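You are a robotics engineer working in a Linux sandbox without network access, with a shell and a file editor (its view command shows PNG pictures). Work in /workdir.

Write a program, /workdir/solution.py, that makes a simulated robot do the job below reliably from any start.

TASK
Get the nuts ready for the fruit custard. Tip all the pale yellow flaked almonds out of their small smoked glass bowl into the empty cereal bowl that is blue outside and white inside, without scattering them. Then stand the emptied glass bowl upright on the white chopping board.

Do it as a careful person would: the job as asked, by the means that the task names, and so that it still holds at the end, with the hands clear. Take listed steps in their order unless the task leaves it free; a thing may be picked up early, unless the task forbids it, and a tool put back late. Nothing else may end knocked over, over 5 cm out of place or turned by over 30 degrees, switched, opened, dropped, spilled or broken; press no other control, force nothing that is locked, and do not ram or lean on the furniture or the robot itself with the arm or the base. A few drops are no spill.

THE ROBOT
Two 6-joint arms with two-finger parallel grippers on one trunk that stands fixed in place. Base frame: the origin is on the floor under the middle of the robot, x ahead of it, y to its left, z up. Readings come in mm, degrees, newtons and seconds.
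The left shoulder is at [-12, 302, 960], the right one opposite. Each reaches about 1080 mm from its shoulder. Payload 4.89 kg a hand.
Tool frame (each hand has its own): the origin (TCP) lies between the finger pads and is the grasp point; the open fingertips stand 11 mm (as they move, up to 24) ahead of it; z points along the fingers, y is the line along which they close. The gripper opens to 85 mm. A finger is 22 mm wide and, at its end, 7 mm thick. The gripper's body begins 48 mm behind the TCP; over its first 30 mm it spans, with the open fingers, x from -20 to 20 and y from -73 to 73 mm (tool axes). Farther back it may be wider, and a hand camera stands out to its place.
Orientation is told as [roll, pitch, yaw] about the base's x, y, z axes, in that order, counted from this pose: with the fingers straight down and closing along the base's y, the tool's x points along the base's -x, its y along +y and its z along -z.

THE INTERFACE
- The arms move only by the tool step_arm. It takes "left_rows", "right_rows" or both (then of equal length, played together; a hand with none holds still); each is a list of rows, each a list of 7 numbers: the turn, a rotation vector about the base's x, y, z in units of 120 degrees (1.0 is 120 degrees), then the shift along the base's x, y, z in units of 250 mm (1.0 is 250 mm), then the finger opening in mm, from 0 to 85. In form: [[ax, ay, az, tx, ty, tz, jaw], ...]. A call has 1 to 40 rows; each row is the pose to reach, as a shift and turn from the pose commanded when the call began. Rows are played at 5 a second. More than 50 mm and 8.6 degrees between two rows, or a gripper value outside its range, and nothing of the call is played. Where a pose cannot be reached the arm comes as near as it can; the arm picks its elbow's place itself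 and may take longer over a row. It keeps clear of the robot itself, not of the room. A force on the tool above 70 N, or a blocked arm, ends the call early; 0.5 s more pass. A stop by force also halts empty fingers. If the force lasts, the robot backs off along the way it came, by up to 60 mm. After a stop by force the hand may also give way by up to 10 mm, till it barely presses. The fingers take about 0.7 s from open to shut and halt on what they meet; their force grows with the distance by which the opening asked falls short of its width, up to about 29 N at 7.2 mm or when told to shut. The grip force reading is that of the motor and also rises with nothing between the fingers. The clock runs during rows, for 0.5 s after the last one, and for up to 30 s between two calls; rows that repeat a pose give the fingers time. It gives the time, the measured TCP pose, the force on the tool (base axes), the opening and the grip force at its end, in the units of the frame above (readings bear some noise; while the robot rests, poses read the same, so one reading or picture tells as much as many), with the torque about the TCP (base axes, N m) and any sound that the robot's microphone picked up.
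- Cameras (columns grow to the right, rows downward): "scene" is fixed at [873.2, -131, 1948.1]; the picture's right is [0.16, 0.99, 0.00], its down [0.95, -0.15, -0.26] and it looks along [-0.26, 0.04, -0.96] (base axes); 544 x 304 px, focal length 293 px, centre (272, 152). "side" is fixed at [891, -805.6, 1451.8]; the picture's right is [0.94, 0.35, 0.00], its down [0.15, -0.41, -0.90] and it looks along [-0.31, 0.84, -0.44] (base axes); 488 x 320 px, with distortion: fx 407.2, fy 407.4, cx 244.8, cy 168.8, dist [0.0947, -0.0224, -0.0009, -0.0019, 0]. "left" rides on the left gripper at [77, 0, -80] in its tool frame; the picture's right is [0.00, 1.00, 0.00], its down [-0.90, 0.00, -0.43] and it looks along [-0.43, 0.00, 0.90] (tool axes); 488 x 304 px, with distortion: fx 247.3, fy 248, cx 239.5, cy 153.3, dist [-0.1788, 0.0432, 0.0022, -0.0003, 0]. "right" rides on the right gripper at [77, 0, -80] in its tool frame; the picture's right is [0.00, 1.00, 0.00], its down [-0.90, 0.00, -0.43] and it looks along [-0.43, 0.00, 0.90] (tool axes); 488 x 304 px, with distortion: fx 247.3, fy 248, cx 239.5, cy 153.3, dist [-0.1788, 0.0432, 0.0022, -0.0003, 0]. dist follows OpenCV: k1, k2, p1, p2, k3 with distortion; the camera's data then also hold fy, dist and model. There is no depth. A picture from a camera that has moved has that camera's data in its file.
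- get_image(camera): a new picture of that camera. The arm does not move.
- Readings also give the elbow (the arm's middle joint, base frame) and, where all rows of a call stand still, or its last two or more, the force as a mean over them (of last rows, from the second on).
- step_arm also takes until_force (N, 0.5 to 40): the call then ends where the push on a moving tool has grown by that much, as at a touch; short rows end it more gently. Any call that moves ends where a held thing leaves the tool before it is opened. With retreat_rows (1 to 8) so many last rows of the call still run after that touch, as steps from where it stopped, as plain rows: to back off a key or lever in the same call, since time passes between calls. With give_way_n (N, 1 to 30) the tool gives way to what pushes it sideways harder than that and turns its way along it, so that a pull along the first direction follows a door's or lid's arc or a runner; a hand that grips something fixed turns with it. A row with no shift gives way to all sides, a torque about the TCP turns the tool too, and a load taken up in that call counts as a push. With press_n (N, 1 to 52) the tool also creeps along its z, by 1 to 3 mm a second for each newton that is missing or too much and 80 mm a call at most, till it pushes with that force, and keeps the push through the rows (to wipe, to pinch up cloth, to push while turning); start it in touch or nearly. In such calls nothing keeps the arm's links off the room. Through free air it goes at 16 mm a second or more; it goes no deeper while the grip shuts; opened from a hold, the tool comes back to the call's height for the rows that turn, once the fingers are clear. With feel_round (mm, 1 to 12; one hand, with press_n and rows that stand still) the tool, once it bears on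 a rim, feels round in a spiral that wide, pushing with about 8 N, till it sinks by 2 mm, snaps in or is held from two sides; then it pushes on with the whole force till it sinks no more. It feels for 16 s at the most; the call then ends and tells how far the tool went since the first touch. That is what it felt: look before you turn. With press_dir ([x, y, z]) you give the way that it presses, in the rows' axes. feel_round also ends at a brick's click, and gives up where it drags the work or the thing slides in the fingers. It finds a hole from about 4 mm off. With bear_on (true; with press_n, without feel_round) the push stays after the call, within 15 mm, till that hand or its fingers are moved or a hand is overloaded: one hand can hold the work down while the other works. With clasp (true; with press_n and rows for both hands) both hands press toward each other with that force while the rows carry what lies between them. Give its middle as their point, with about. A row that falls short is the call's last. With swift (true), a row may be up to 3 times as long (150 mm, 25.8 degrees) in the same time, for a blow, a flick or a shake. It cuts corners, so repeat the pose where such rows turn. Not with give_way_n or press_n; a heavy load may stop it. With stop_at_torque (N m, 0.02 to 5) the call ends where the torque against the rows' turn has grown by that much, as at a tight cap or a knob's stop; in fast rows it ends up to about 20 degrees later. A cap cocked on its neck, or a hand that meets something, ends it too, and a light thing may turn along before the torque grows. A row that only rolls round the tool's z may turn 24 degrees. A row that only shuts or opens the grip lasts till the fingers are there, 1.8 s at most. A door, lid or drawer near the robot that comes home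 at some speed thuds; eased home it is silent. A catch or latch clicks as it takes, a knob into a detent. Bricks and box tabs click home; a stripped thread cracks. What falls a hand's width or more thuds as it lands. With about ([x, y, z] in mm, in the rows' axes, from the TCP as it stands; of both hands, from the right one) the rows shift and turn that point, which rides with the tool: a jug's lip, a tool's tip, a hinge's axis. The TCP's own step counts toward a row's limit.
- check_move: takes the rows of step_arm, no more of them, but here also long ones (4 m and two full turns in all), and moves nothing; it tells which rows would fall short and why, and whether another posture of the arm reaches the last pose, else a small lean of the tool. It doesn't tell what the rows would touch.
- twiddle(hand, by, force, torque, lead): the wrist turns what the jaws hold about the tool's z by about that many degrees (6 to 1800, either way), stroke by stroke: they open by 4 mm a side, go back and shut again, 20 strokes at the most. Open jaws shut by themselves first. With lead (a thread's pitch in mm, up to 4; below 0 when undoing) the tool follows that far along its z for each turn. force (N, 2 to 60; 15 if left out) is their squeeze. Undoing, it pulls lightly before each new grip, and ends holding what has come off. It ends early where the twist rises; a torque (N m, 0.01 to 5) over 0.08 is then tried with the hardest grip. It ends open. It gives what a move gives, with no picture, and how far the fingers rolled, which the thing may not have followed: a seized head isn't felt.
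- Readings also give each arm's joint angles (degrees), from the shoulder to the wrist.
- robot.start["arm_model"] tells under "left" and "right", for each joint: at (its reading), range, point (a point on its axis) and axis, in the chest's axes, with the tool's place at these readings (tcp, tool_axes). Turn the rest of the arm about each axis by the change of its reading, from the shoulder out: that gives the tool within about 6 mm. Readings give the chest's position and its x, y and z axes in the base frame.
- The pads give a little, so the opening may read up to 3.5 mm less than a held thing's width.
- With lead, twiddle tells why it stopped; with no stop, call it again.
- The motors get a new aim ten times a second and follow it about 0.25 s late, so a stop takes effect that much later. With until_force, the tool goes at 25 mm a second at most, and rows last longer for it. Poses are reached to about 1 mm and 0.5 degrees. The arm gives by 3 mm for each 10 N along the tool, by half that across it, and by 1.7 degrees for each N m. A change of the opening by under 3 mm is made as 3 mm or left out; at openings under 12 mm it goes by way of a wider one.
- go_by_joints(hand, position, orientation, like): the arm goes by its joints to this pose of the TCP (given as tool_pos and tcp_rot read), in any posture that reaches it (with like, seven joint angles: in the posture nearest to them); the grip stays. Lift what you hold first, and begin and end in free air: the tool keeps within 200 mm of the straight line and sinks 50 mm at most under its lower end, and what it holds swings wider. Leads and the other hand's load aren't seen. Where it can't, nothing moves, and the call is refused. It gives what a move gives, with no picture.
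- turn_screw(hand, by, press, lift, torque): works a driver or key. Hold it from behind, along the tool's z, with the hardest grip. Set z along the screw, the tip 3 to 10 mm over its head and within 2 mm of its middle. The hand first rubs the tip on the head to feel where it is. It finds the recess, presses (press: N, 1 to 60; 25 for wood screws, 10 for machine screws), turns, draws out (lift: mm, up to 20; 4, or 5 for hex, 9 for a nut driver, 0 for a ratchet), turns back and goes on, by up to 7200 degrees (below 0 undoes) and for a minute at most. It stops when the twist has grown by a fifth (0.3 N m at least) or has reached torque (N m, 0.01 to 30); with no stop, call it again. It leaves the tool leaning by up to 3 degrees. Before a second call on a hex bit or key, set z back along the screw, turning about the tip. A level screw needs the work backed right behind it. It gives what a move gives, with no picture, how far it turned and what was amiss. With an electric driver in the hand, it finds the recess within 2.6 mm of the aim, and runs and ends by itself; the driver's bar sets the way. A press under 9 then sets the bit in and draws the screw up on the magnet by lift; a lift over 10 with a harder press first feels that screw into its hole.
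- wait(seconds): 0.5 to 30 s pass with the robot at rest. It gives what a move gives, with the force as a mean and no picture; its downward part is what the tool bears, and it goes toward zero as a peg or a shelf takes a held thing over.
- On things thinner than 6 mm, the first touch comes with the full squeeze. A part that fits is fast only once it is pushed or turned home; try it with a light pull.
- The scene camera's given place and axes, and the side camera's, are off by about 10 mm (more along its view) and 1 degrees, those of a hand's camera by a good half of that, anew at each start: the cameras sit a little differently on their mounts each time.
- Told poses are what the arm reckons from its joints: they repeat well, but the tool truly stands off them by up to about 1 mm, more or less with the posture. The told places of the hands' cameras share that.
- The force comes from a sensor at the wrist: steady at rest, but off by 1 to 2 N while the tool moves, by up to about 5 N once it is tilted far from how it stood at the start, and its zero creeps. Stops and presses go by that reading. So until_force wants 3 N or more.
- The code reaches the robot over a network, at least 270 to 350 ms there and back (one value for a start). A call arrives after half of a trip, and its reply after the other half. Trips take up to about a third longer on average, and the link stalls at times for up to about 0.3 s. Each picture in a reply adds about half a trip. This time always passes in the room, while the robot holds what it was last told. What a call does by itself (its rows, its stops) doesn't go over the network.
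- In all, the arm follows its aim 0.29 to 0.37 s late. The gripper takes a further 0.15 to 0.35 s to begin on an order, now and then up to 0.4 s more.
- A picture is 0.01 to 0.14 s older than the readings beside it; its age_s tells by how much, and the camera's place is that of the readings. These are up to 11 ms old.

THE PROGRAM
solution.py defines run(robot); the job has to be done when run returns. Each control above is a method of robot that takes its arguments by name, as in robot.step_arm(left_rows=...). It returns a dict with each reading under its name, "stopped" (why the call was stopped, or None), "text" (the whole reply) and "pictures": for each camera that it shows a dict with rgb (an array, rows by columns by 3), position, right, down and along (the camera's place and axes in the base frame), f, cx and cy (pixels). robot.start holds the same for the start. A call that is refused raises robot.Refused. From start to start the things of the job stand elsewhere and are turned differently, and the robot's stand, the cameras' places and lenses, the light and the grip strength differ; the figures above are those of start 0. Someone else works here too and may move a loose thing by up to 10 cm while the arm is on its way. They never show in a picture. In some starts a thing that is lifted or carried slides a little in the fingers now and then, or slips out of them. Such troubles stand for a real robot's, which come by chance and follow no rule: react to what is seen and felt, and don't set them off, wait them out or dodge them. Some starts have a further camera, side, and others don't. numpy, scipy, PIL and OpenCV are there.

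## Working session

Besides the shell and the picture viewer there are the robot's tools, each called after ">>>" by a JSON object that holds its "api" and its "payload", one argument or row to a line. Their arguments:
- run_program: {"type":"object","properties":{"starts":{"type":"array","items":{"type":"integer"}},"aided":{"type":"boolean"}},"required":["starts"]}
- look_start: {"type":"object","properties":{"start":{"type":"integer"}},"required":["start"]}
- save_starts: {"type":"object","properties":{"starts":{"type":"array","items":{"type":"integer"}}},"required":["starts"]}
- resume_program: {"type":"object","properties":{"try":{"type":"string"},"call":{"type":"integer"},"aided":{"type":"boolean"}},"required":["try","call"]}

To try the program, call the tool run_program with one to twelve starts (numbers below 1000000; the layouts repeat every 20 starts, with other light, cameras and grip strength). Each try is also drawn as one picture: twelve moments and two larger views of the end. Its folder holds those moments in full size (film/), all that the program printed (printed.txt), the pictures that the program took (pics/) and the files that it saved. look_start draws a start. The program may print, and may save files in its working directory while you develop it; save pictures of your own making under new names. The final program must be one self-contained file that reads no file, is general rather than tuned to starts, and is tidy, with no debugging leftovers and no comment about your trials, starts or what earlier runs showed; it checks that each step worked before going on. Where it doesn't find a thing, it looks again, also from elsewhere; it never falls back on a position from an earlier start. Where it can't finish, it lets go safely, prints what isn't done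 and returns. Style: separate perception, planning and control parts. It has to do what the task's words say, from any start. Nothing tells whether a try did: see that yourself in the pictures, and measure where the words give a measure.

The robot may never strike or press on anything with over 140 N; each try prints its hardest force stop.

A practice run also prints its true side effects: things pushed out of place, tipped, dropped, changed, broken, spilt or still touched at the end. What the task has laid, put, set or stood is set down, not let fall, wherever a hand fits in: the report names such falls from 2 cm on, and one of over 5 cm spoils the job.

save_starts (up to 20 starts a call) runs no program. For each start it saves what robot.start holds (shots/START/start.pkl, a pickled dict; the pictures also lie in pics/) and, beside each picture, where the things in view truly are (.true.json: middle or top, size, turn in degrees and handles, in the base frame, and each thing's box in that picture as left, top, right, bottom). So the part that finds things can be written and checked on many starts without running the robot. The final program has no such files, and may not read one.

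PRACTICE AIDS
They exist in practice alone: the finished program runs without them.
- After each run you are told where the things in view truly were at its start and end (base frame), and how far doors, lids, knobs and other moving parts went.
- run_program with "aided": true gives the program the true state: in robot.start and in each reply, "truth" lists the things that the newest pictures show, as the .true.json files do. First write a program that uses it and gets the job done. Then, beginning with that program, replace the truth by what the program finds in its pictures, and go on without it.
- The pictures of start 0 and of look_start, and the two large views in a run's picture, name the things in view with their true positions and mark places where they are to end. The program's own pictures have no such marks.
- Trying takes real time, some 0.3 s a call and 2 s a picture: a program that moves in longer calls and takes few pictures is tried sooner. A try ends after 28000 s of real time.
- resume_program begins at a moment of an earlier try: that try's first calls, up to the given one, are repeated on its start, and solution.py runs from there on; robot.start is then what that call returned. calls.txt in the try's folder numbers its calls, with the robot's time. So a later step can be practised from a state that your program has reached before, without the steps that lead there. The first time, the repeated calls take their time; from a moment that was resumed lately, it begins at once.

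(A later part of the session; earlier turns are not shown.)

View /workdir/pics/m1.png

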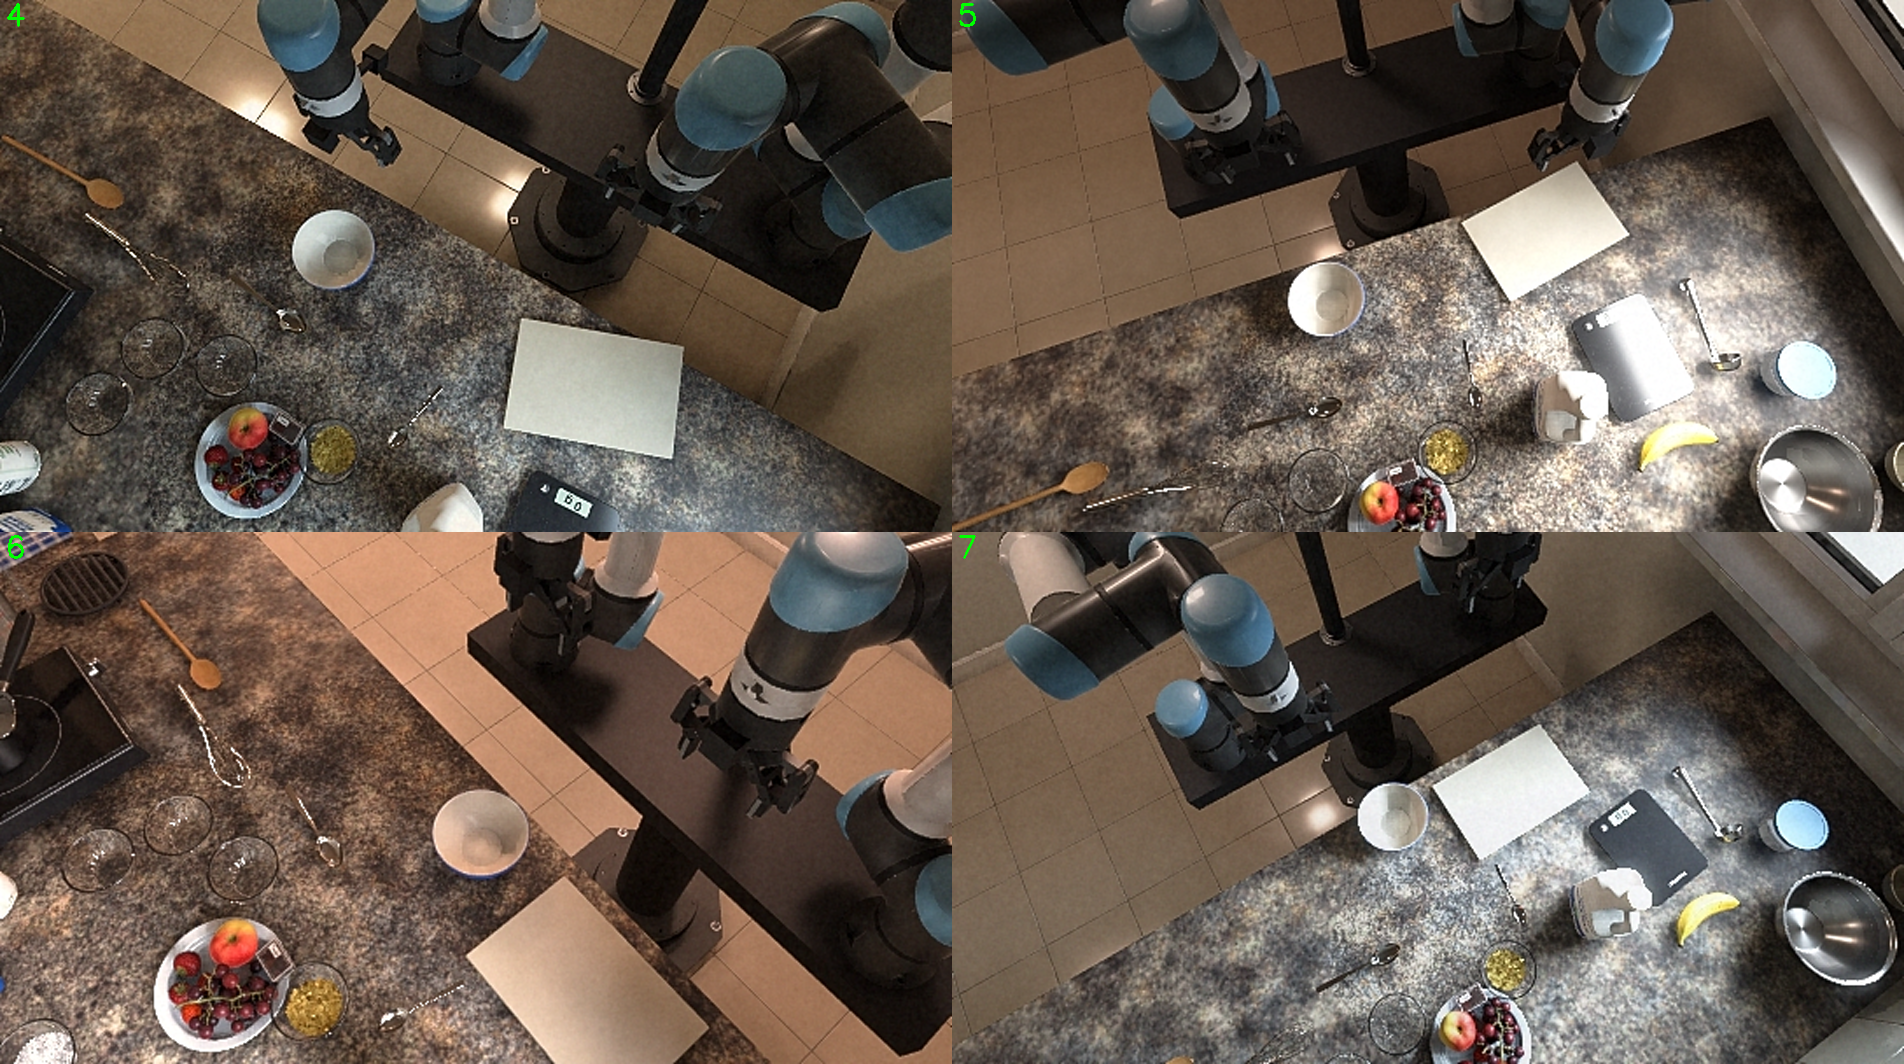

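View /workdir/pics/m2.png

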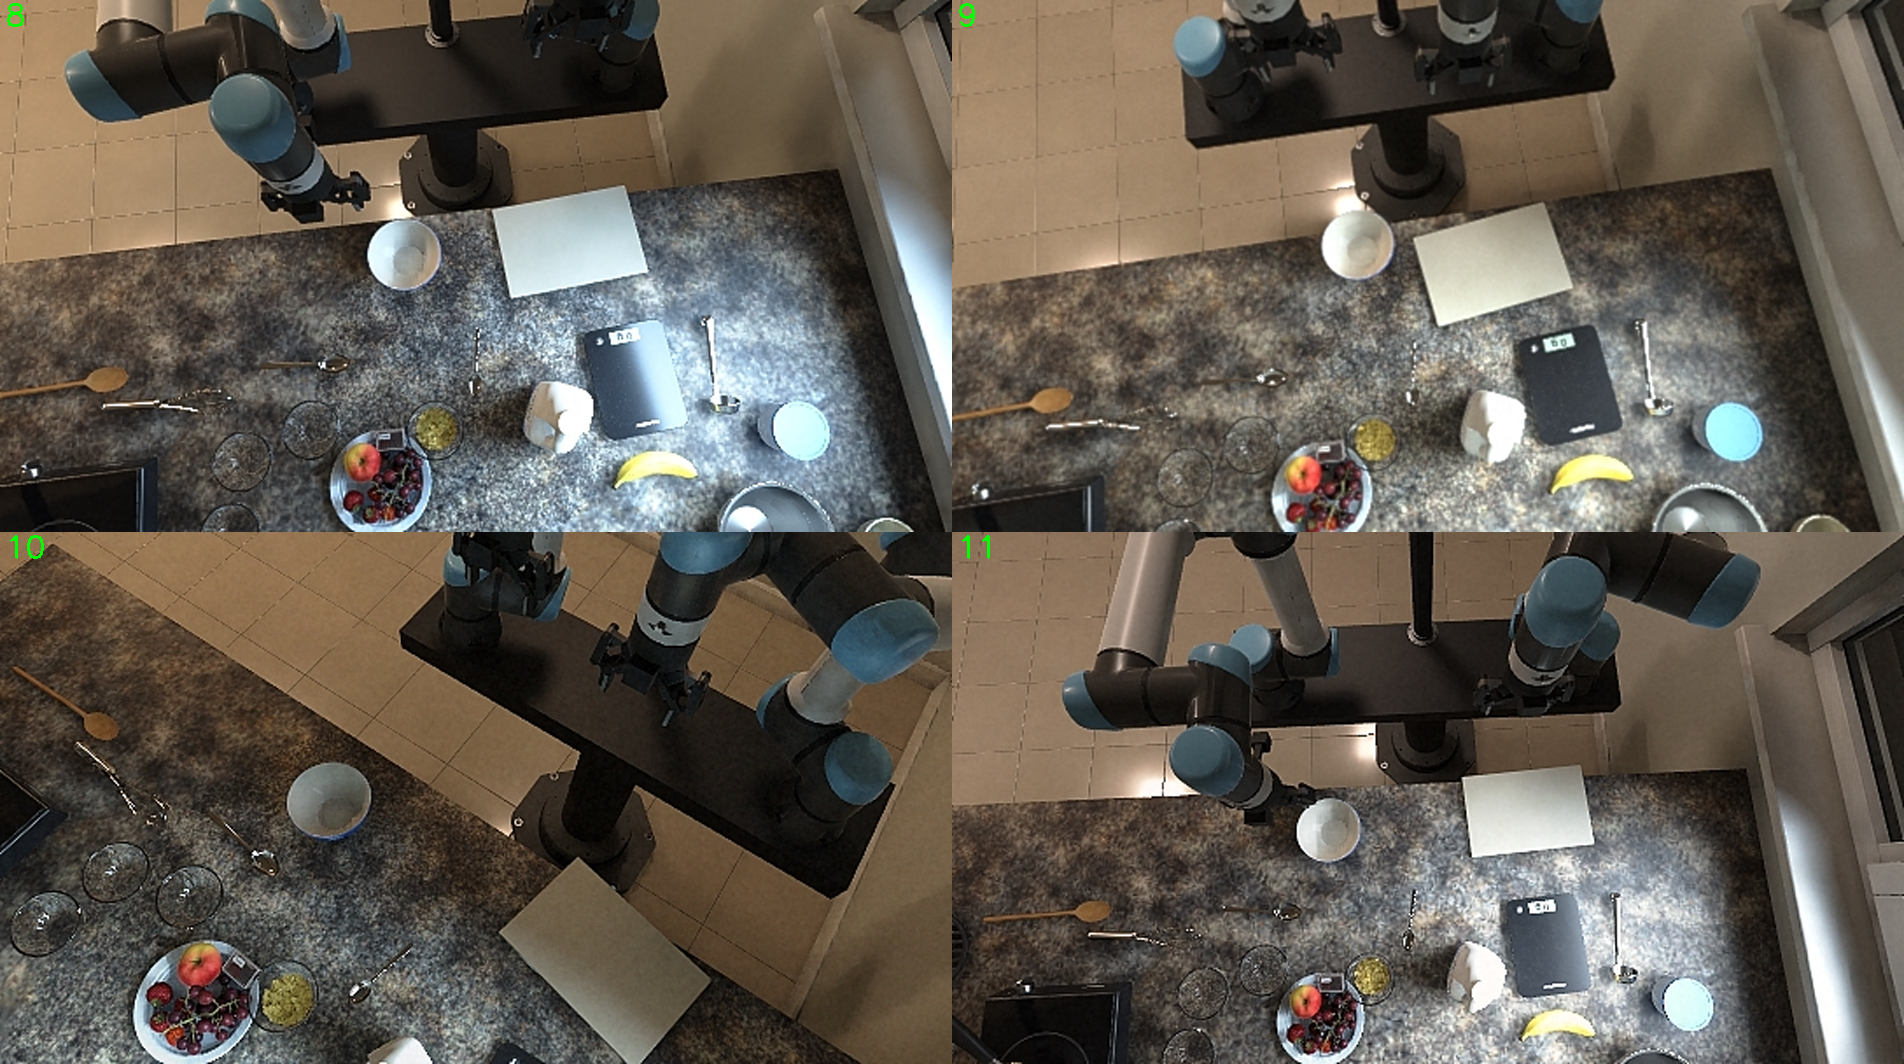

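View /workdir/pics/m3.png

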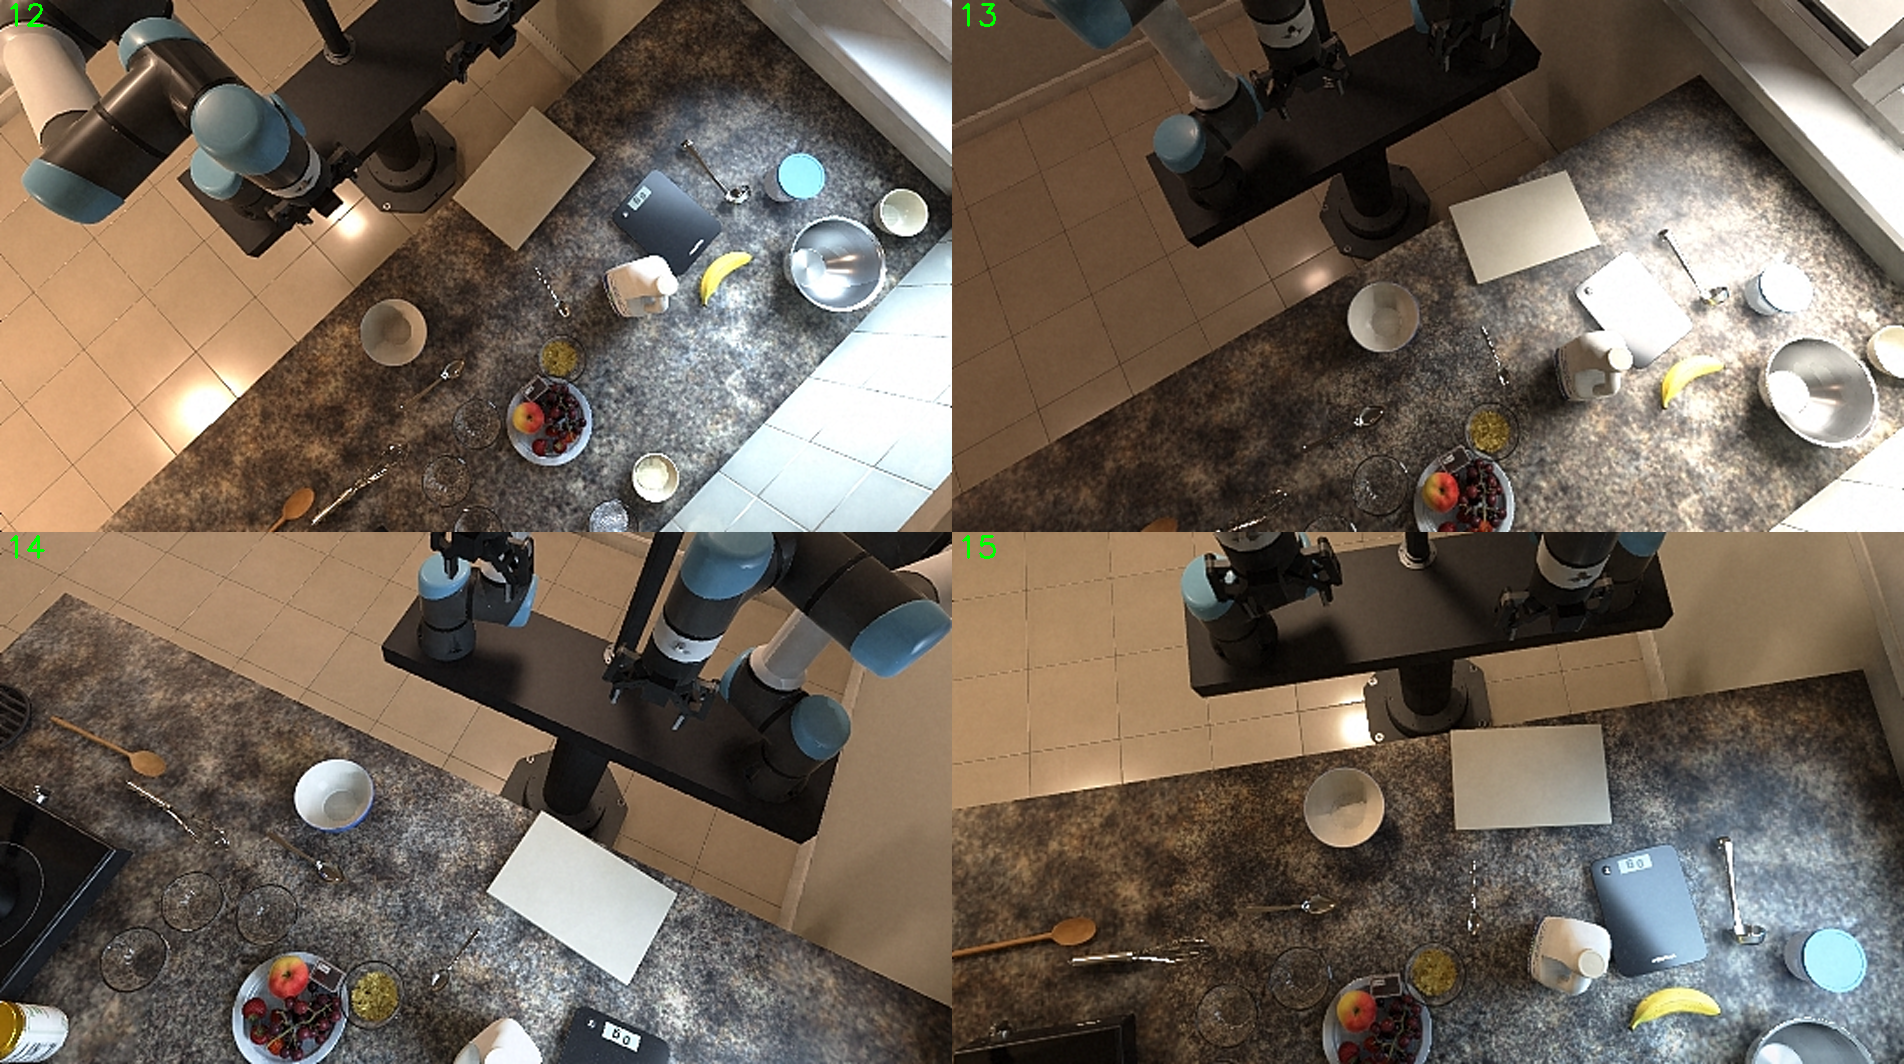

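View /workdir/pics/m4.png

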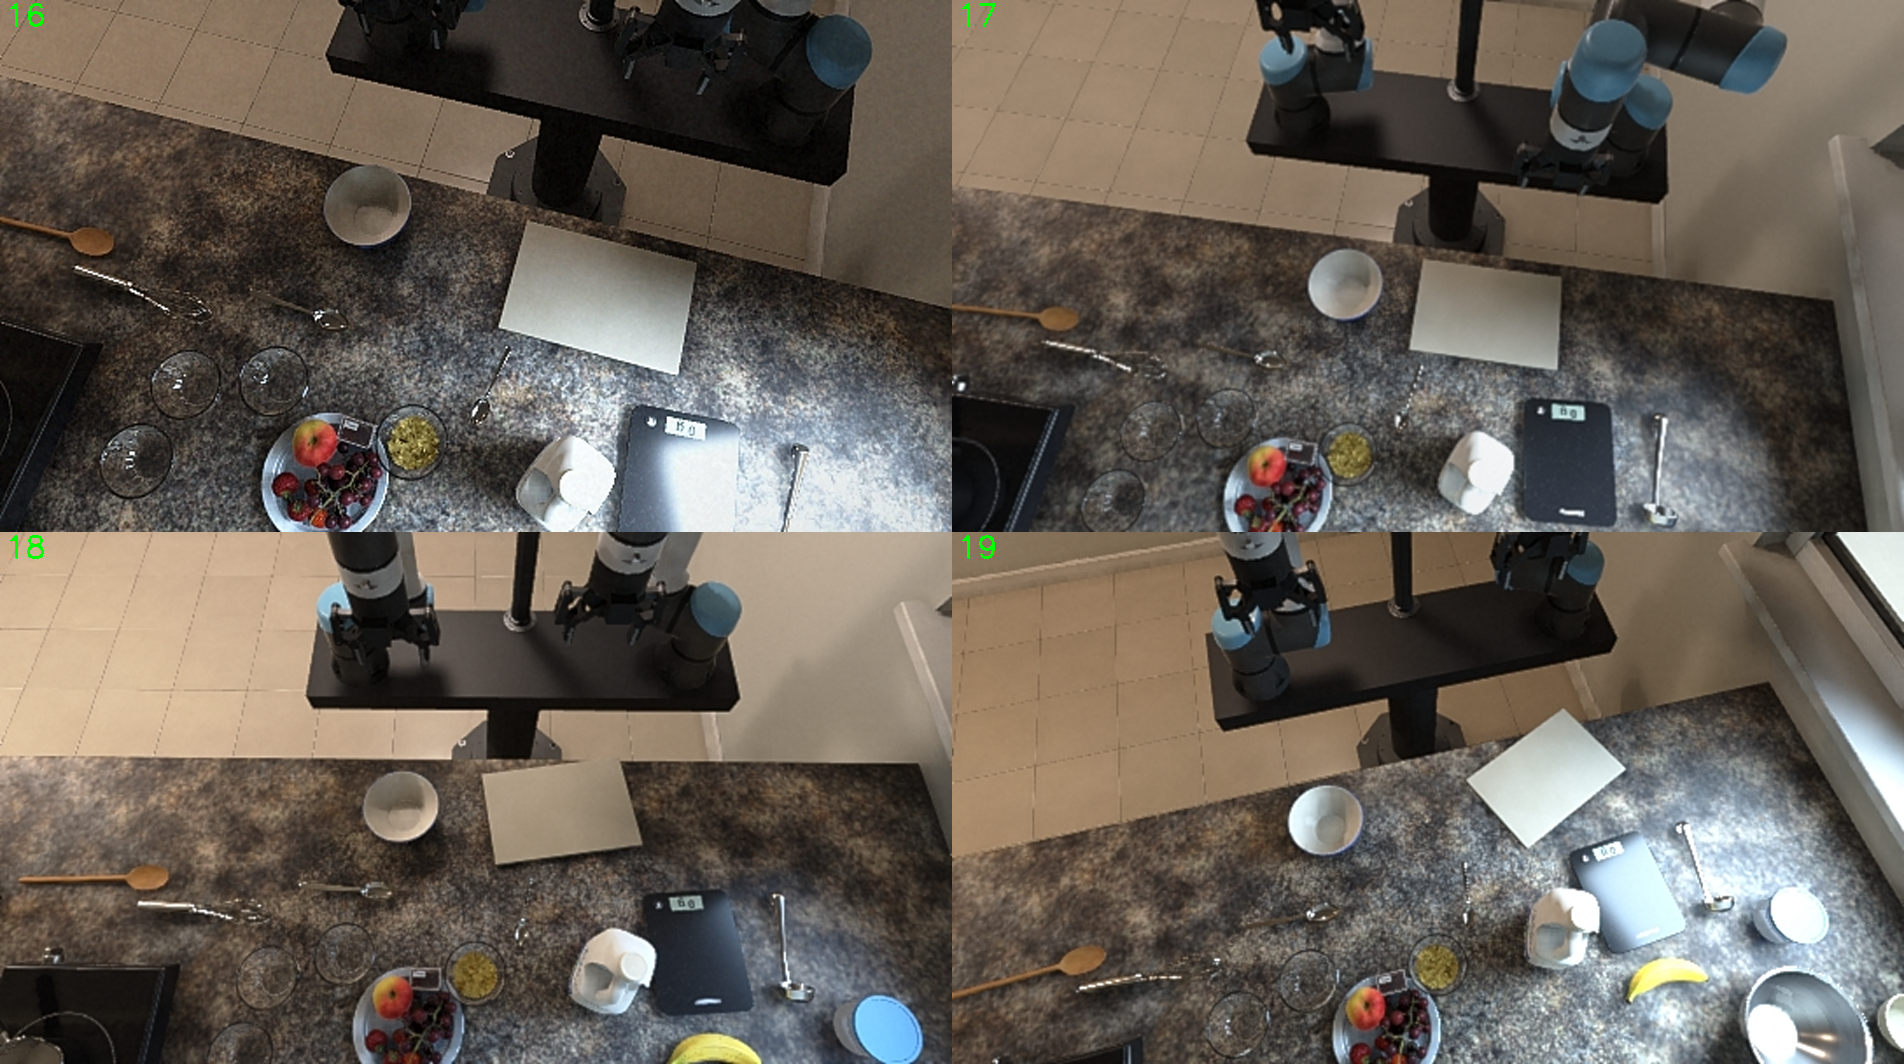

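```bash
cd /workdir; python3 -c "
import cv2,numpy as np,json
ims=[]
for s in range(20):
    im=cv2.imread(f'shots/{s}/pics/000_side.png')
    t=[t for t in json.load(open(f'shots/{s}/pics/000_side.true.json'))['things'] if t['name']=='smoked glass bowl']
    if not t or 'box' not in t[0]: print(s,'no'); continue
    b=t[0]['box']; c=((b[0]+b[2])//2,(b[1]+b[3])//2)
    P=cv2.copyMakeBorder(im,100,100,100,100,0)
    r=P[c[1]+100-45:c[1]+100+45,c[0]+100-60:c[0]+100+60]
    r=cv2.resize(r,(360,270),interpolation=cv2.INTER_CUBIC); cv2.putText(r,str(s),(5,25),0,1,(0,255,0),2); ims.append(r)
while len(ims)%5: ims.append(ims[0]*0)
cv2.imwrite('pics/a.png',np.vstack([np.hstack(ims[i:i+5]) for i in range(0,len(ims),5)]))
"
```

```text
(no output)
```

View /workdir/pics/a.png

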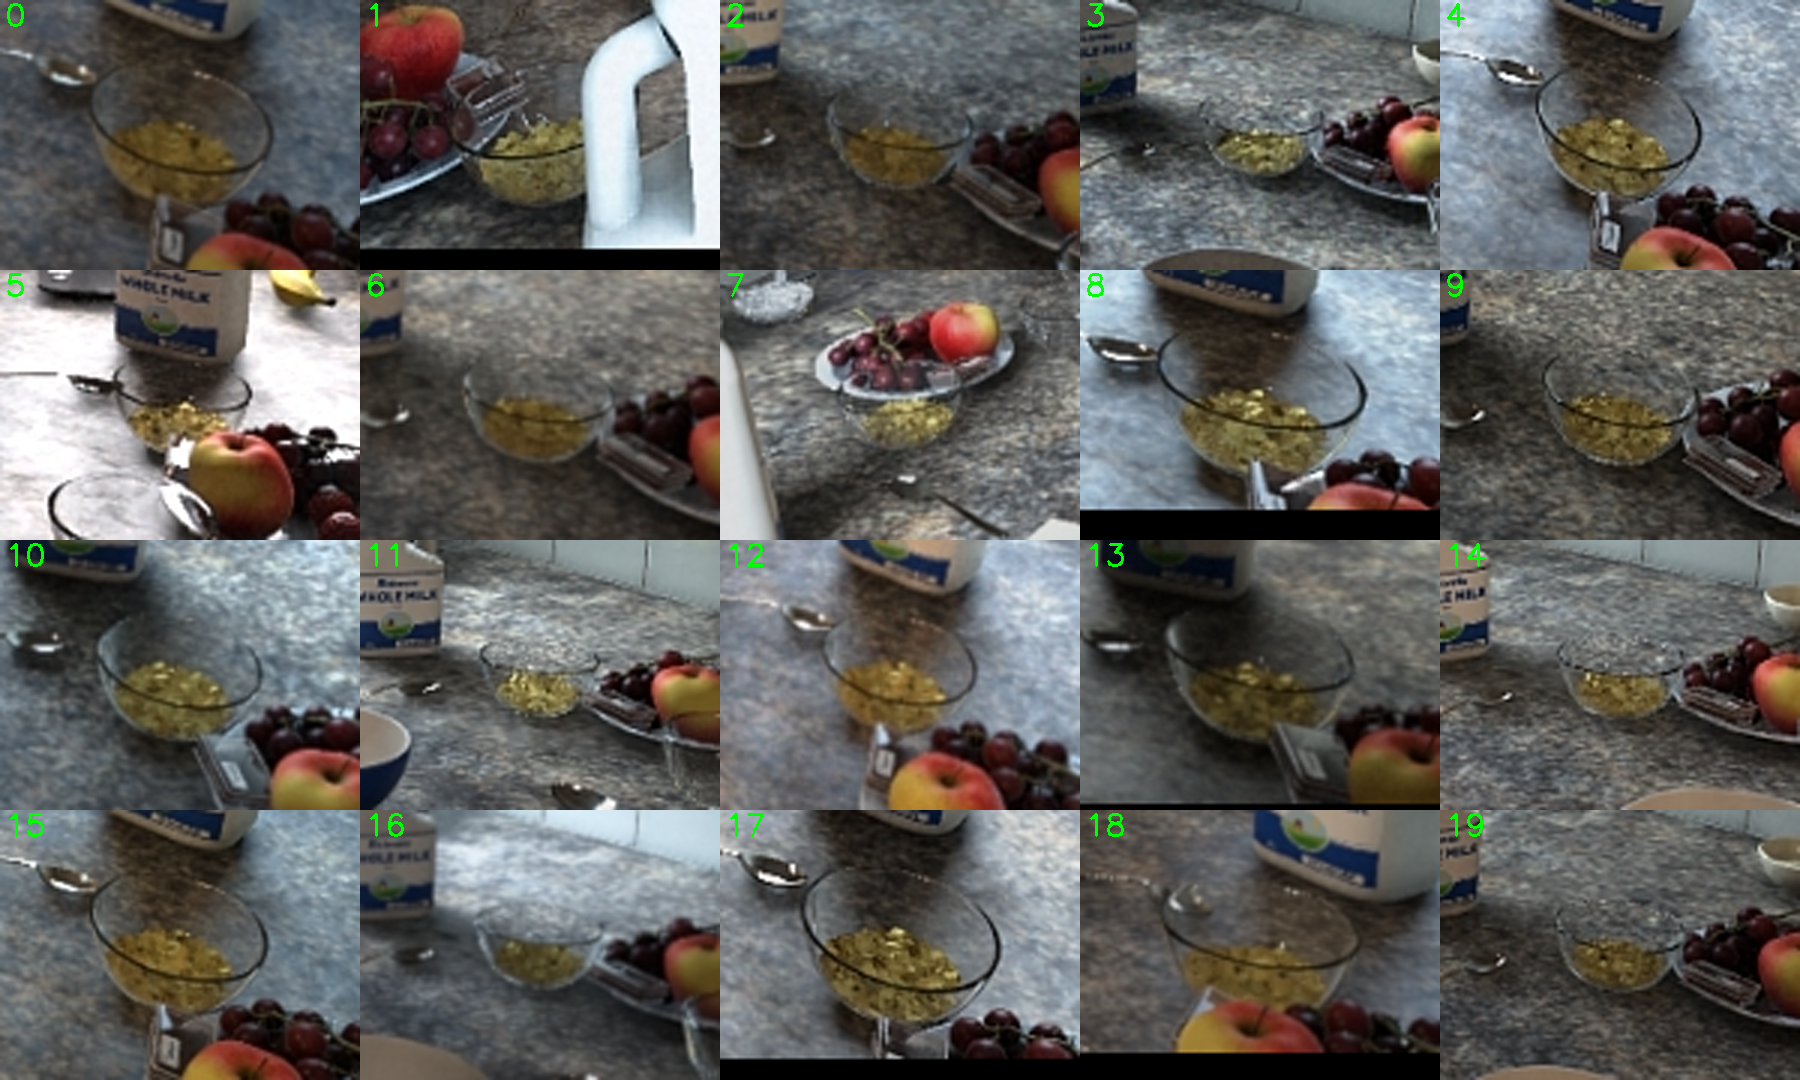

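```bash
mkdir -p /workdir/dev; cd /workdir; cat > dev/base.py <<'E'
import numpy as np, cv2, pickle
from scipy.spatial.transform import Rotation as Rot
DOWN=np.diag([-1.,1.,-1.]); Z=np.array([0,0,1.])
def turn(axis,deg):
    a=np.asarray(axis,float); return Rot.from_rotvec(a/np.linalg.norm(a)*np.radians(deg)).as_matrix()
def pose(r,h): return np.array(r[h+'_tool_pos'],float), Rot.from_euler('xyz',r[h+'_tcp_rot'],degrees=True).as_matrix()@DOWN
def heading(deg): return np.array([np.cos(np.radians(deg)),np.sin(np.radians(deg)),0.])
class Arm:
    def __init__(s,robot,h):
        s.r=robot; s.h=h; s.last=robot.start; s.p,s.R=pose(robot.start,h); s.jaw=min(85,robot.start[h+'_opening']); s.log=[]
    def play(s,poses,jaw=None,**kw):
        if jaw is not None: s.jaw=jaw
        for i in range(0,len(poses),40):
            ch=poses[i:i+40]
            rows=[[*(np.degrees(Rot.from_matrix(R@s.R.T).as_rotvec())/120),*((p-s.p)/250),s.jaw] for p,R in ch]
            rows=[[float(v) for v in r] for r in rows]
            s.last=s.r.step_arm(**{s.h+'_rows':rows},**kw)
            s.p,s.R=ch[-1]
            m=pose(s.last,s.h)
            print(s.h,'t',s.last['t'],'err',np.round(m[0]-s.p,1),round(np.degrees(Rot.from_matrix(m[1]@s.R.T).magnitude()),1),'F',s.last[s.h+'_ft_force'],'T',s.last[s.h+'_wrist_torque'],'open',s.last[s.h+'_opening'],s.last[s.h+'_finger_force'],'q',s.last[s.h+'_joint angles'],s.last['stopped'],list(s.last['pictures']))
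            if s.last['stopped']:
                s.p,s.R=m; break
        return s.last
    def go(s,p,R=None,jaw=None,mm=40,deg=7,hold=1,**kw):
        p=np.array(p,float); R=s.R if R is None else R
        v=Rot.from_matrix(R@s.R.T).as_rotvec()
        n=max(1,int(np.ceil(max(np.linalg.norm(p-s.p)/mm,np.degrees(np.linalg.norm(v))/deg))))
        return s.play([(s.p+(p-s.p)*k/n,Rot.from_rotvec(v*k/n).as_matrix()@s.R) for k in list(range(1,n+1))+[n]*hold],jaw,**kw)
def thing(r,name):
    for t in r.get('truth',[]):
        if t['name']==name and 'size' in t and 'centre' in t: return t
def tool(az,lean,side=1):
    "fingers point down and toward azimuth az by lean; closing along az"
    u=heading(az); z=u*np.sin(np.radians(lean))-Z*np.cos(np.radians(lean))
    x=side*np.cross(Z,u); return np.column_stack([x,np.cross(z,x),z])
E
cat dev/base.py > solution.py; cat >> solution.py <<'E'
def run(robot):
    a=Arm(robot,'right'); log=[]
    print(robot.start['truth'])
    g=np.array(thing(robot.start,'smoked glass bowl')['centre'],float); g[2]=953
    r=a.go([g[0]-260,g[1]-60,1200],turn([0,1,0],-10)@DOWN); print(r['text']); log.append(r)
    r=robot.get_image(camera='right'); print(r['text']); log.append(r)
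    for pitch,d in [(0,130),(-20,70),(-40,70),(-55,60)]:
        R=turn([0,1,0],pitch)@DOWN
        cam=R@np.array([77,0,-80.]); al=R@np.array([-.43,0,.9])
        p=g-al*(d+130)-cam
        print(p)
        if p[2]<1000: p[2]=1000
        log.append(a.go(p,R))
    a.go([g[0]-200,g[1]-50,1100],DOWN)
    az=15
    for side in (-1,):
        R=tool(az,25,side); tcp=g-heading(az)*52
        log.append(a.go(tcp-R[:,2]*120,R,jaw=40))
        log.append(a.go(tcp-R[:,2]*60,R,jaw=40))
        log.append(a.go(tcp-R[:,2]*30,R,jaw=0,hold=6))
    pickle.dump(log,open('log.pkl','wb'))
E
```

```text
(no output)
```

>>> {"api": "run_program", "payload": {
  "starts": [2],
  "aided": true
}}

```text
start 2: the program ran to its end; ended at 22 s after 10 calls; force stops 0; side effects: none; picture: runs/002_start2/film.png
truly, at the start (base frame, mm): smoked glass bowl middle [839.0, -109.0, 926.0], turned -90.0 degrees; cereal bowl middle [457.0, -213.0, 934.0], turned 160.0 degrees; chopping board top [499.0, 96.0, 912.0], turned 78.0 degrees; chopping board middle [499.0, 96.0, 906.0], turned 78.0 degrees; lid middle [838.0, 118.0, 1139.0], turned -24.0 degrees; kitchen scale tare button middle [708.0, 239.0, 919.0], slid to -0.0 (shut 0.0, open 2.0); milk bottle middle [838.0, 118.0, 1021.0], turned -24.0 degrees; teaspoon middle [718.0, -15.0, 907.0], turned -10.0 degrees
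truly, at the end (base frame, mm): smoked glass bowl middle [839.0, -109.0, 926.0], turned -90.0 degrees; cereal bowl middle [457.0, -213.0, 934.0], turned 160.0 degrees; chopping board top [499.0, 96.0, 912.0], turned 78.0 degrees; saffron box lid middle [847.0, -199.0, 930.0], turned -92.0 degrees; saffron box middle [846.0, -198.0, 925.0], turned -92.0 degrees; grape middle [878.0, -162.0, 927.0], turned -90.0 degrees; grape middle [885.0, -184.0, 933.0], turned -90.0 degrees; grape middle [896.0, -151.0, 929.0], turned -90.0 degrees; teaspoon middle [718.0, -15.0, 907.0], turned -10.0 degrees; grape middle [881.0, -181.0, 914.0], turned -90.0 degrees; grape middle [875.0, -215.0, 914.0], turned -90.0 degrees; grape middle [904.0, -173.0, 914.0], turned -90.0 degrees; grape middle [908.0, -184.0, 933.0], turned -90.0 degrees; grape middle [917.0, -161.0, 935.0], turned -90.0 degrees; grape middle [896.0, -193.0, 915.0], turned -90.0 degrees; grape middle [909.0, -202.0, 958.0], turned -90.0 degrees
truly, parts that move: kitchen scale tare button slides from 0 (shut) to 2 (open) mm: -0 at the start, -0 to -0 on the way, -0 at the end
e': [118.0, 92.0, 243.0], 'yaw': -24.0, 'tilt': 0, 'foot_top_z': [900.0, 1143.0], 'handles': [[878.0, 100.0, 1047.0]]}, {'name': 'teaspoon', 'centre': [718.0, -15.0, 907.0], 'size': [140.0, 29.0, 14.0], 'yaw': -10.0, 'tilt': 0, 'foot_top_z': [900.0, 914.0], 'handles': [[699.0, -12.0, 907.0]]}]
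right t 2.5 err [-0.1  0.1 -0.5] 0.3 F [0.1, 0.6, -0.2] T [-0.08, 0.01, 0.0] open 85.2 0.1 q [13.3, 4.5, 0.0, 80.0, 94.1, 92.1, 13.2] None []
t: 2.5
left_tool_pos: [458.0, 125.0, 1219.5]
left_tcp_rot: [0.0, -0.2, -0.1]
left_ft_force: [-0.1, -0.4, -0.1]
left_wrist_torque: [0.05, -0.02, 0.0]
left_opening: 85.2
left_finger_force: 0.1
left_joint angles: [20.9, -1.1, 0.0, 79.9, 79.0, 90.0, 20.8]
left_elbow: [50.1, 416.0, 1385.2]
right_tool_pos: [578.9, -168.9, 1199.5]
right_tcp_rot: [0.2, -9.8, -0.1]
right_ft_force: [0.1, 0.6, -0.2]
right_wrist_torque: [-0.08, 0.01, 0.0]
right_opening: 85.2
right_finger_force: 0.1
right_joint angles: [13.3, 4.5, 0.0, 80.0, 94.1, 92.1, 13.2]
right_elbow: [91.0, -404.9, 1383.9]
right joints allow a turn about the tool's z of: [160.0, -180.0]
chest position: [0.1, -0.0, 960.0]
chest axes: [[1.0, 0.0001, 0.0001], [-0.0001, 1.0, 0.0], [-0.0001, 0.0, 1.0]]
taken
[ 804.2 -109.  1107. ]
right t 5.5 err [ 0.1  0.3 -0.3] 0.2 F [-0.5, 0.0, 1.1] T [0.0, -0.07, 0.01] open 85.2 0.1 q [13.2, 48.7, 0.0, 25.1, 73.8, 90.1, 13.3] None []
[ 796.34075208 -109.         1043.89108079]
right t 7.3 err [0.2 0.7 0. ] 0.1 F [0.4, 0.2, 0.0] T [0.0, 0.08, 0.03] open 85.2 0.0 q [14.8, 33.3, 0.0, 68.1, 120.7, 94.9, 14.0] None []
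[ 767.82683904 -109.         1023.81935582]
right t 9.2 err [0.1 0.  0.1] 0.2 F [1.6, -0.2, 0.1] T [0.09, 0.24, 0.09] open 85.2 0.1 q [17.2, 27.8, 0.0, 90.9, 157.2, 100.9, 13.2] None []
[ 761.76135472 -109.         1001.3454411 ]
right t 11.1 err [-0.3  0.3 -0.3] 0.3 F [2.4, -0.7, 0.6] T [0.12, 0.32, 0.17] open 85.2 0.0 q [18.6, 31.9, 0.0, 99.9, 185.4, 105.1, 10.7] None []
right t 14.0 err [-0.2  0.3  0.1] 0.2 F [0.1, 0.8, -0.1] T [-0.1, 0.02, -0.01] open 85.2 0.2 q [12.1, 17.7, 0.0, 75.6, 93.4, 90.1, 11.9] None []
right t 18.4 err [-0.3 -0.  -0.2] 0.2 F [0.7, 0.3, 0.4] T [-0.02, 0.14, 0.05] open 40.0 0.0 q [11.9, 21.6, 0.0, 85.8, 132.3, 88.9, -92.7] None []
right t 20.0 err [-0.3 -0.2  0. ] 0.2 F [1.2, 0.1, 0.2] T [0.01, 0.19, 0.06] open 40.0 0.0 q [12.0, 27.4, 0.0, 85.6, 138.0, 88.9, -92.6] None []
right t 22.4 err [-0.   0.2 -0.2] 0.2 F [1.0, 0.4, 0.0] T [-0.02, 0.16, 0.06] open 0.0 17.4 q [12.0, 30.5, 0.0, 85.1, 140.6, 88.7, -93.0] None []
```

```bash
cd /workdir; ls -R runs/002_start2 | head -50; cat runs/002_start2/calls.txt
```

```text
runs/002_start2:
calls.txt
film
film.png
log.pkl
pics
printed.txt
solution.py

runs/002_start2/film:
00_0s.png
01_0s.png
02_6s.png
03_6s.png
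04_6s.png
05_11s.png
06_11s.png
07_18s.png
08_18s.png
09_18s.png
10_22s.png
11_22s.png

runs/002_start2/pics:
000_left.json
000_left.png
000_right.json
000_right.png
000_scene.json
000_scene.png
000_side.json
000_side.png
002_right.json
002_right.png
1 2.5 s step_arm
2 2.8 s get_image
3 5.5 s step_arm
4 7.3 s step_arm
5 9.2 s step_arm
6 11.1 s step_arm
7 14.0 s step_arm
8 18.4 s step_arm
9 20.0 s step_arm
10 22.4 s step_arm
```

View /workdir/runs/002_start2/film.png

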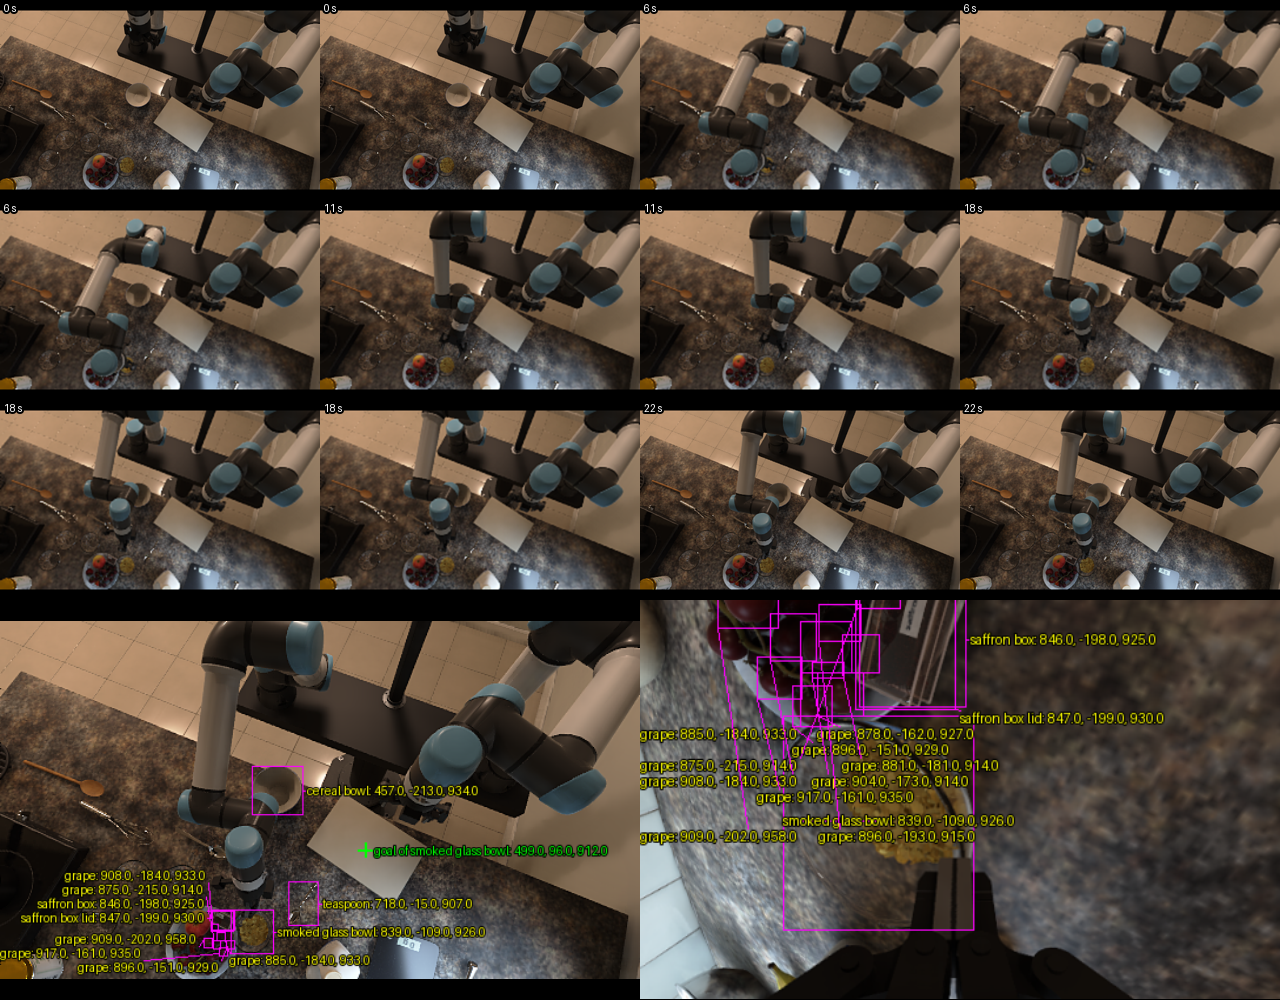

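```bash
cd /workdir; cat dev/base.py > solution.py; cat >> solution.py <<'E'
def run(robot):
    a=Arm(robot,'right'); log=[]
    def snap(*cams):
        for c in cams or ['right']:
            r=robot.get_image(camera=c); log.append(r)
        return r
    g=np.array(thing(robot.start,'smoked glass bowl')['centre'],float); g[2]=953
    r=a.go([g[0]-260,g[1]-60,1200],turn([0,1,0],-10)@DOWN); snap()
    for pitch,d in [(0,70),(-20,40),(-40,30),(-55,20)]:
        R=turn([0,1,0],pitch)@DOWN
        cam=R@np.array([77,0,-80.]); al=R@np.array([-.43,0,.9])
        p=g-al*(d+130)-cam
        if p[2]<990: p[2]=990
        a.go(p,R); snap()
    a.go([g[0]-200,g[1]-50,1100],DOWN)
    az=15
    R=tool(az,20,-1); tcp=g-heading(az)*52-Z*4
    a.go(tcp-R[:,2]*120,R,jaw=40); snap()
    a.go(tcp-R[:,2]*60,R,jaw=30); snap()
    a.go(tcp,R,mm=10,until_force=5); snap()
    a.go(tcp,R,jaw=0,hold=6); r=snap(); print(thing(r,'smoked glass bowl'))
    robot.wait(seconds=0.5)
    a.go(tcp+Z*60,R,mm=10,hold=3); r=snap('side','right'); print(thing(r,'smoked glass bowl'))
    pickle.dump(log,open('log.pkl','wb'))
E
```

```text
(no output)
```

>>> {"api": "run_program", "payload": {
  "starts": [2],
  "aided": true
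}}

```text
start 2: the program ran to its end; ended at 36 s after 23 calls; force stops 0; side effects: almond bowl is still touched; picture: runs/003_start2/film.png
truly, at the start (base frame, mm): smoked glass bowl middle [839.0, -109.0, 926.0], turned -90.0 degrees; cereal bowl middle [457.0, -213.0, 934.0], turned 160.0 degrees; chopping board top [499.0, 96.0, 912.0], turned 78.0 degrees; chopping board middle [499.0, 96.0, 906.0], turned 78.0 degrees; lid middle [838.0, 118.0, 1139.0], turned -24.0 degrees; kitchen scale tare button middle [708.0, 239.0, 919.0], slid to -0.0 (shut 0.0, open 2.0); milk bottle middle [838.0, 118.0, 1021.0], turned -24.0 degrees; teaspoon middle [718.0, -15.0, 907.0], turned -10.0 degrees
truly, at the end (base frame, mm): smoked glass bowl middle [840.0, -108.0, 989.0], turned -90.0 degrees; cereal bowl middle [457.0, -213.0, 934.0], turned 160.0 degrees; chopping board top [499.0, 96.0, 912.0], turned 78.0 degrees; saffron box lid middle [847.0, -199.0, 930.0], turned -92.0 degrees; grape middle [879.0, -162.0, 927.0], turned -90.0 degrees; saffron box middle [846.0, -198.0, 925.0], turned -92.0 degrees; grape middle [896.0, -151.0, 929.0], turned -90.0 degrees; grape middle [885.0, -184.0, 933.0], turned -90.0 degrees; grape middle [881.0, -181.0, 914.0], turned -90.0 degrees; grape middle [917.0, -161.0, 935.0], turned -90.0 degrees; grape middle [909.0, -202.0, 958.0], turned -90.0 degrees; grape middle [908.0, -184.0, 933.0], turned -90.0 degrees; teaspoon middle [718.0, -15.0, 907.0], turned -10.0 degrees; grape middle [904.0, -173.0, 914.0], turned -90.0 degrees; grape middle [875.0, -215.0, 914.0], turned -90.0 degrees; grape middle [896.0, -193.0, 915.0], turned -90.0 degrees
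truly, parts that move: kitchen scale tare button slides from 0 (shut) to 2 (open) mm: -0 at the start, -0 to -0 on the way, -0 at the end
right t 2.5 err [-0.2 -0.1  0. ] 0.3 F [0.2, 0.6, -0.2] T [-0.08, 0.01, -0.01] open 85.2 0.1 q [13.3, 4.5, 0.0, 79.9, 94.0, 92.1, 13.2] None []
right t 5.8 err [ 0.3  0.3 -0.4] 0.2 F [-0.2, 0.2, 0.0] T [-0.02, -0.04, 0.01] open 85.2 0.1 q [12.7, 51.8, 0.0, 27.7, 79.6, 89.9, 12.8] None []
right t 8.1 err [ 0.5  0.5 -0.1] 0.2 F [0.3, 0.5, 0.0] T [-0.04, 0.06, 0.02] open 85.2 0.0 q [14.4, 36.8, 0.0, 65.5, 121.6, 94.9, 13.6] None []
right t 10.3 err [-0.  -0.1 -0.3] 0.1 F [1.2, 0.2, 0.3] T [0.04, 0.2, 0.05] open 85.2 0.1 q [16.2, 32.8, 0.0, 85.8, 157.3, 100.3, 12.6] None []
right t 12.7 err [ 0.2  0.1 -0.6] 0.3 F [1.7, -0.4, 1.1] T [0.1, 0.32, 0.13] open 85.2 0.1 q [17.5, 36.2, 0.0, 93.5, 183.3, 104.3, 10.0] None []
right t 16.0 err [0.  0.  0.4] 0.1 F [0.2, 0.3, -0.2] T [-0.03, 0.01, 0.0] open 85.2 0.1 q [12.0, 17.7, 0.0, 75.6, 93.3, 89.9, 12.1] None []
right t 20.4 err [-0.2 -0.   0.1] 0.2 F [0.5, 0.4, -0.2] T [-0.03, 0.08, 0.03] open 40.0 0.0 q [11.9, 24.4, 0.0, 79.0, 123.4, 88.9, -92.8] None []
right t 22.5 err [-0.6  0.6  0.2] 0.2 F [0.6, -0.1, 0.1] T [0.05, 0.11, 0.06] open 29.6 0.1 q [12.0, 29.3, 0.0, 80.3, 129.5, 88.9, -92.6] None []
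right t 26.6 err [-0.3  0.4  0.3] 0.2 F [0.5, 0.4, 0.2] T [-0.03, 0.1, 0.05] open 29.6 0.1 q [12.1, 34.9, 0.0, 80.1, 134.9, 88.9, -92.5] None []
right t 30.1 err [-0.1  0.3 -0.1] 0.3 F [0.5, 0.1, 0.3] T [0.01, 0.19, 0.05] open 4.4 19.6 q [12.1, 35.0, 0.0, 80.0, 134.8, 88.9, -92.5] None []
{'name': 'smoked glass bowl', 'centre': [840.0, -108.0, 929.0], 'size': [111.0, 109.0, 53.0], 'yaw': -90.0, 'tilt': 3, 'foot_top_z': [900.0, 958.0]}
right t 34.6 err [0.3 0.3 0. ] 0.3 F [0.9, 0.1, -2.3] T [-0.01, 0.18, 0.02] open 4.4 19.4 q [12.1, 32.0, 0.0, 75.4, 127.2, 88.9, -92.5] None []
{'name': 'smoked glass bowl', 'centre': [840.0, -108.0, 989.0], 'size': [111.0, 109.0, 53.0], 'yaw': -90.0, 'tilt': 3, 'foot_top_z': [960.0, 1018.0]}
```

```bash
cd /workdir; cat > dev/mont.py <<'E'
import sys,cv2,numpy as np,os
def mont(ims,cols,out,scale=1.0,names=None):
    h=max(i.shape[0] for i in ims); w=max(i.shape[1] for i in ims); L=[]
    for k,i in enumerate(ims):
        if i.ndim==2: i=cv2.cvtColor(i,cv2.COLOR_GRAY2BGR)
        i=cv2.copyMakeBorder(i,0,h-i.shape[0],0,w-i.shape[1],0); i=cv2.resize(i,None,fx=scale,fy=scale,interpolation=cv2.INTER_CUBIC if scale>1 else cv2.INTER_AREA)
        if names: cv2.putText(i,str(names[k]),(3,14),0,.45,(0,255,0),1)
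        L.append(i)
    while len(L)%cols: L.append(L[0]*0)
    cv2.imwrite(out,np.vstack([np.hstack(L[i:i+cols]) for i in range(0,len(L),cols)]))
if __name__=='__main__':
    f=sys.argv[3:]; mont([cv2.imread(x) for x in f],int(sys.argv[1]),'/workdir/pics/a.png',float(sys.argv[2]),[x.split('/')[-3][:12]+' '+os.path.basename(x)[:-4] for x in f])
E
python3 dev/mont.py 3 1.3 $(ls runs/003_start2/pics/*.png | grep -v 000_)
```

```text
(no output)
```

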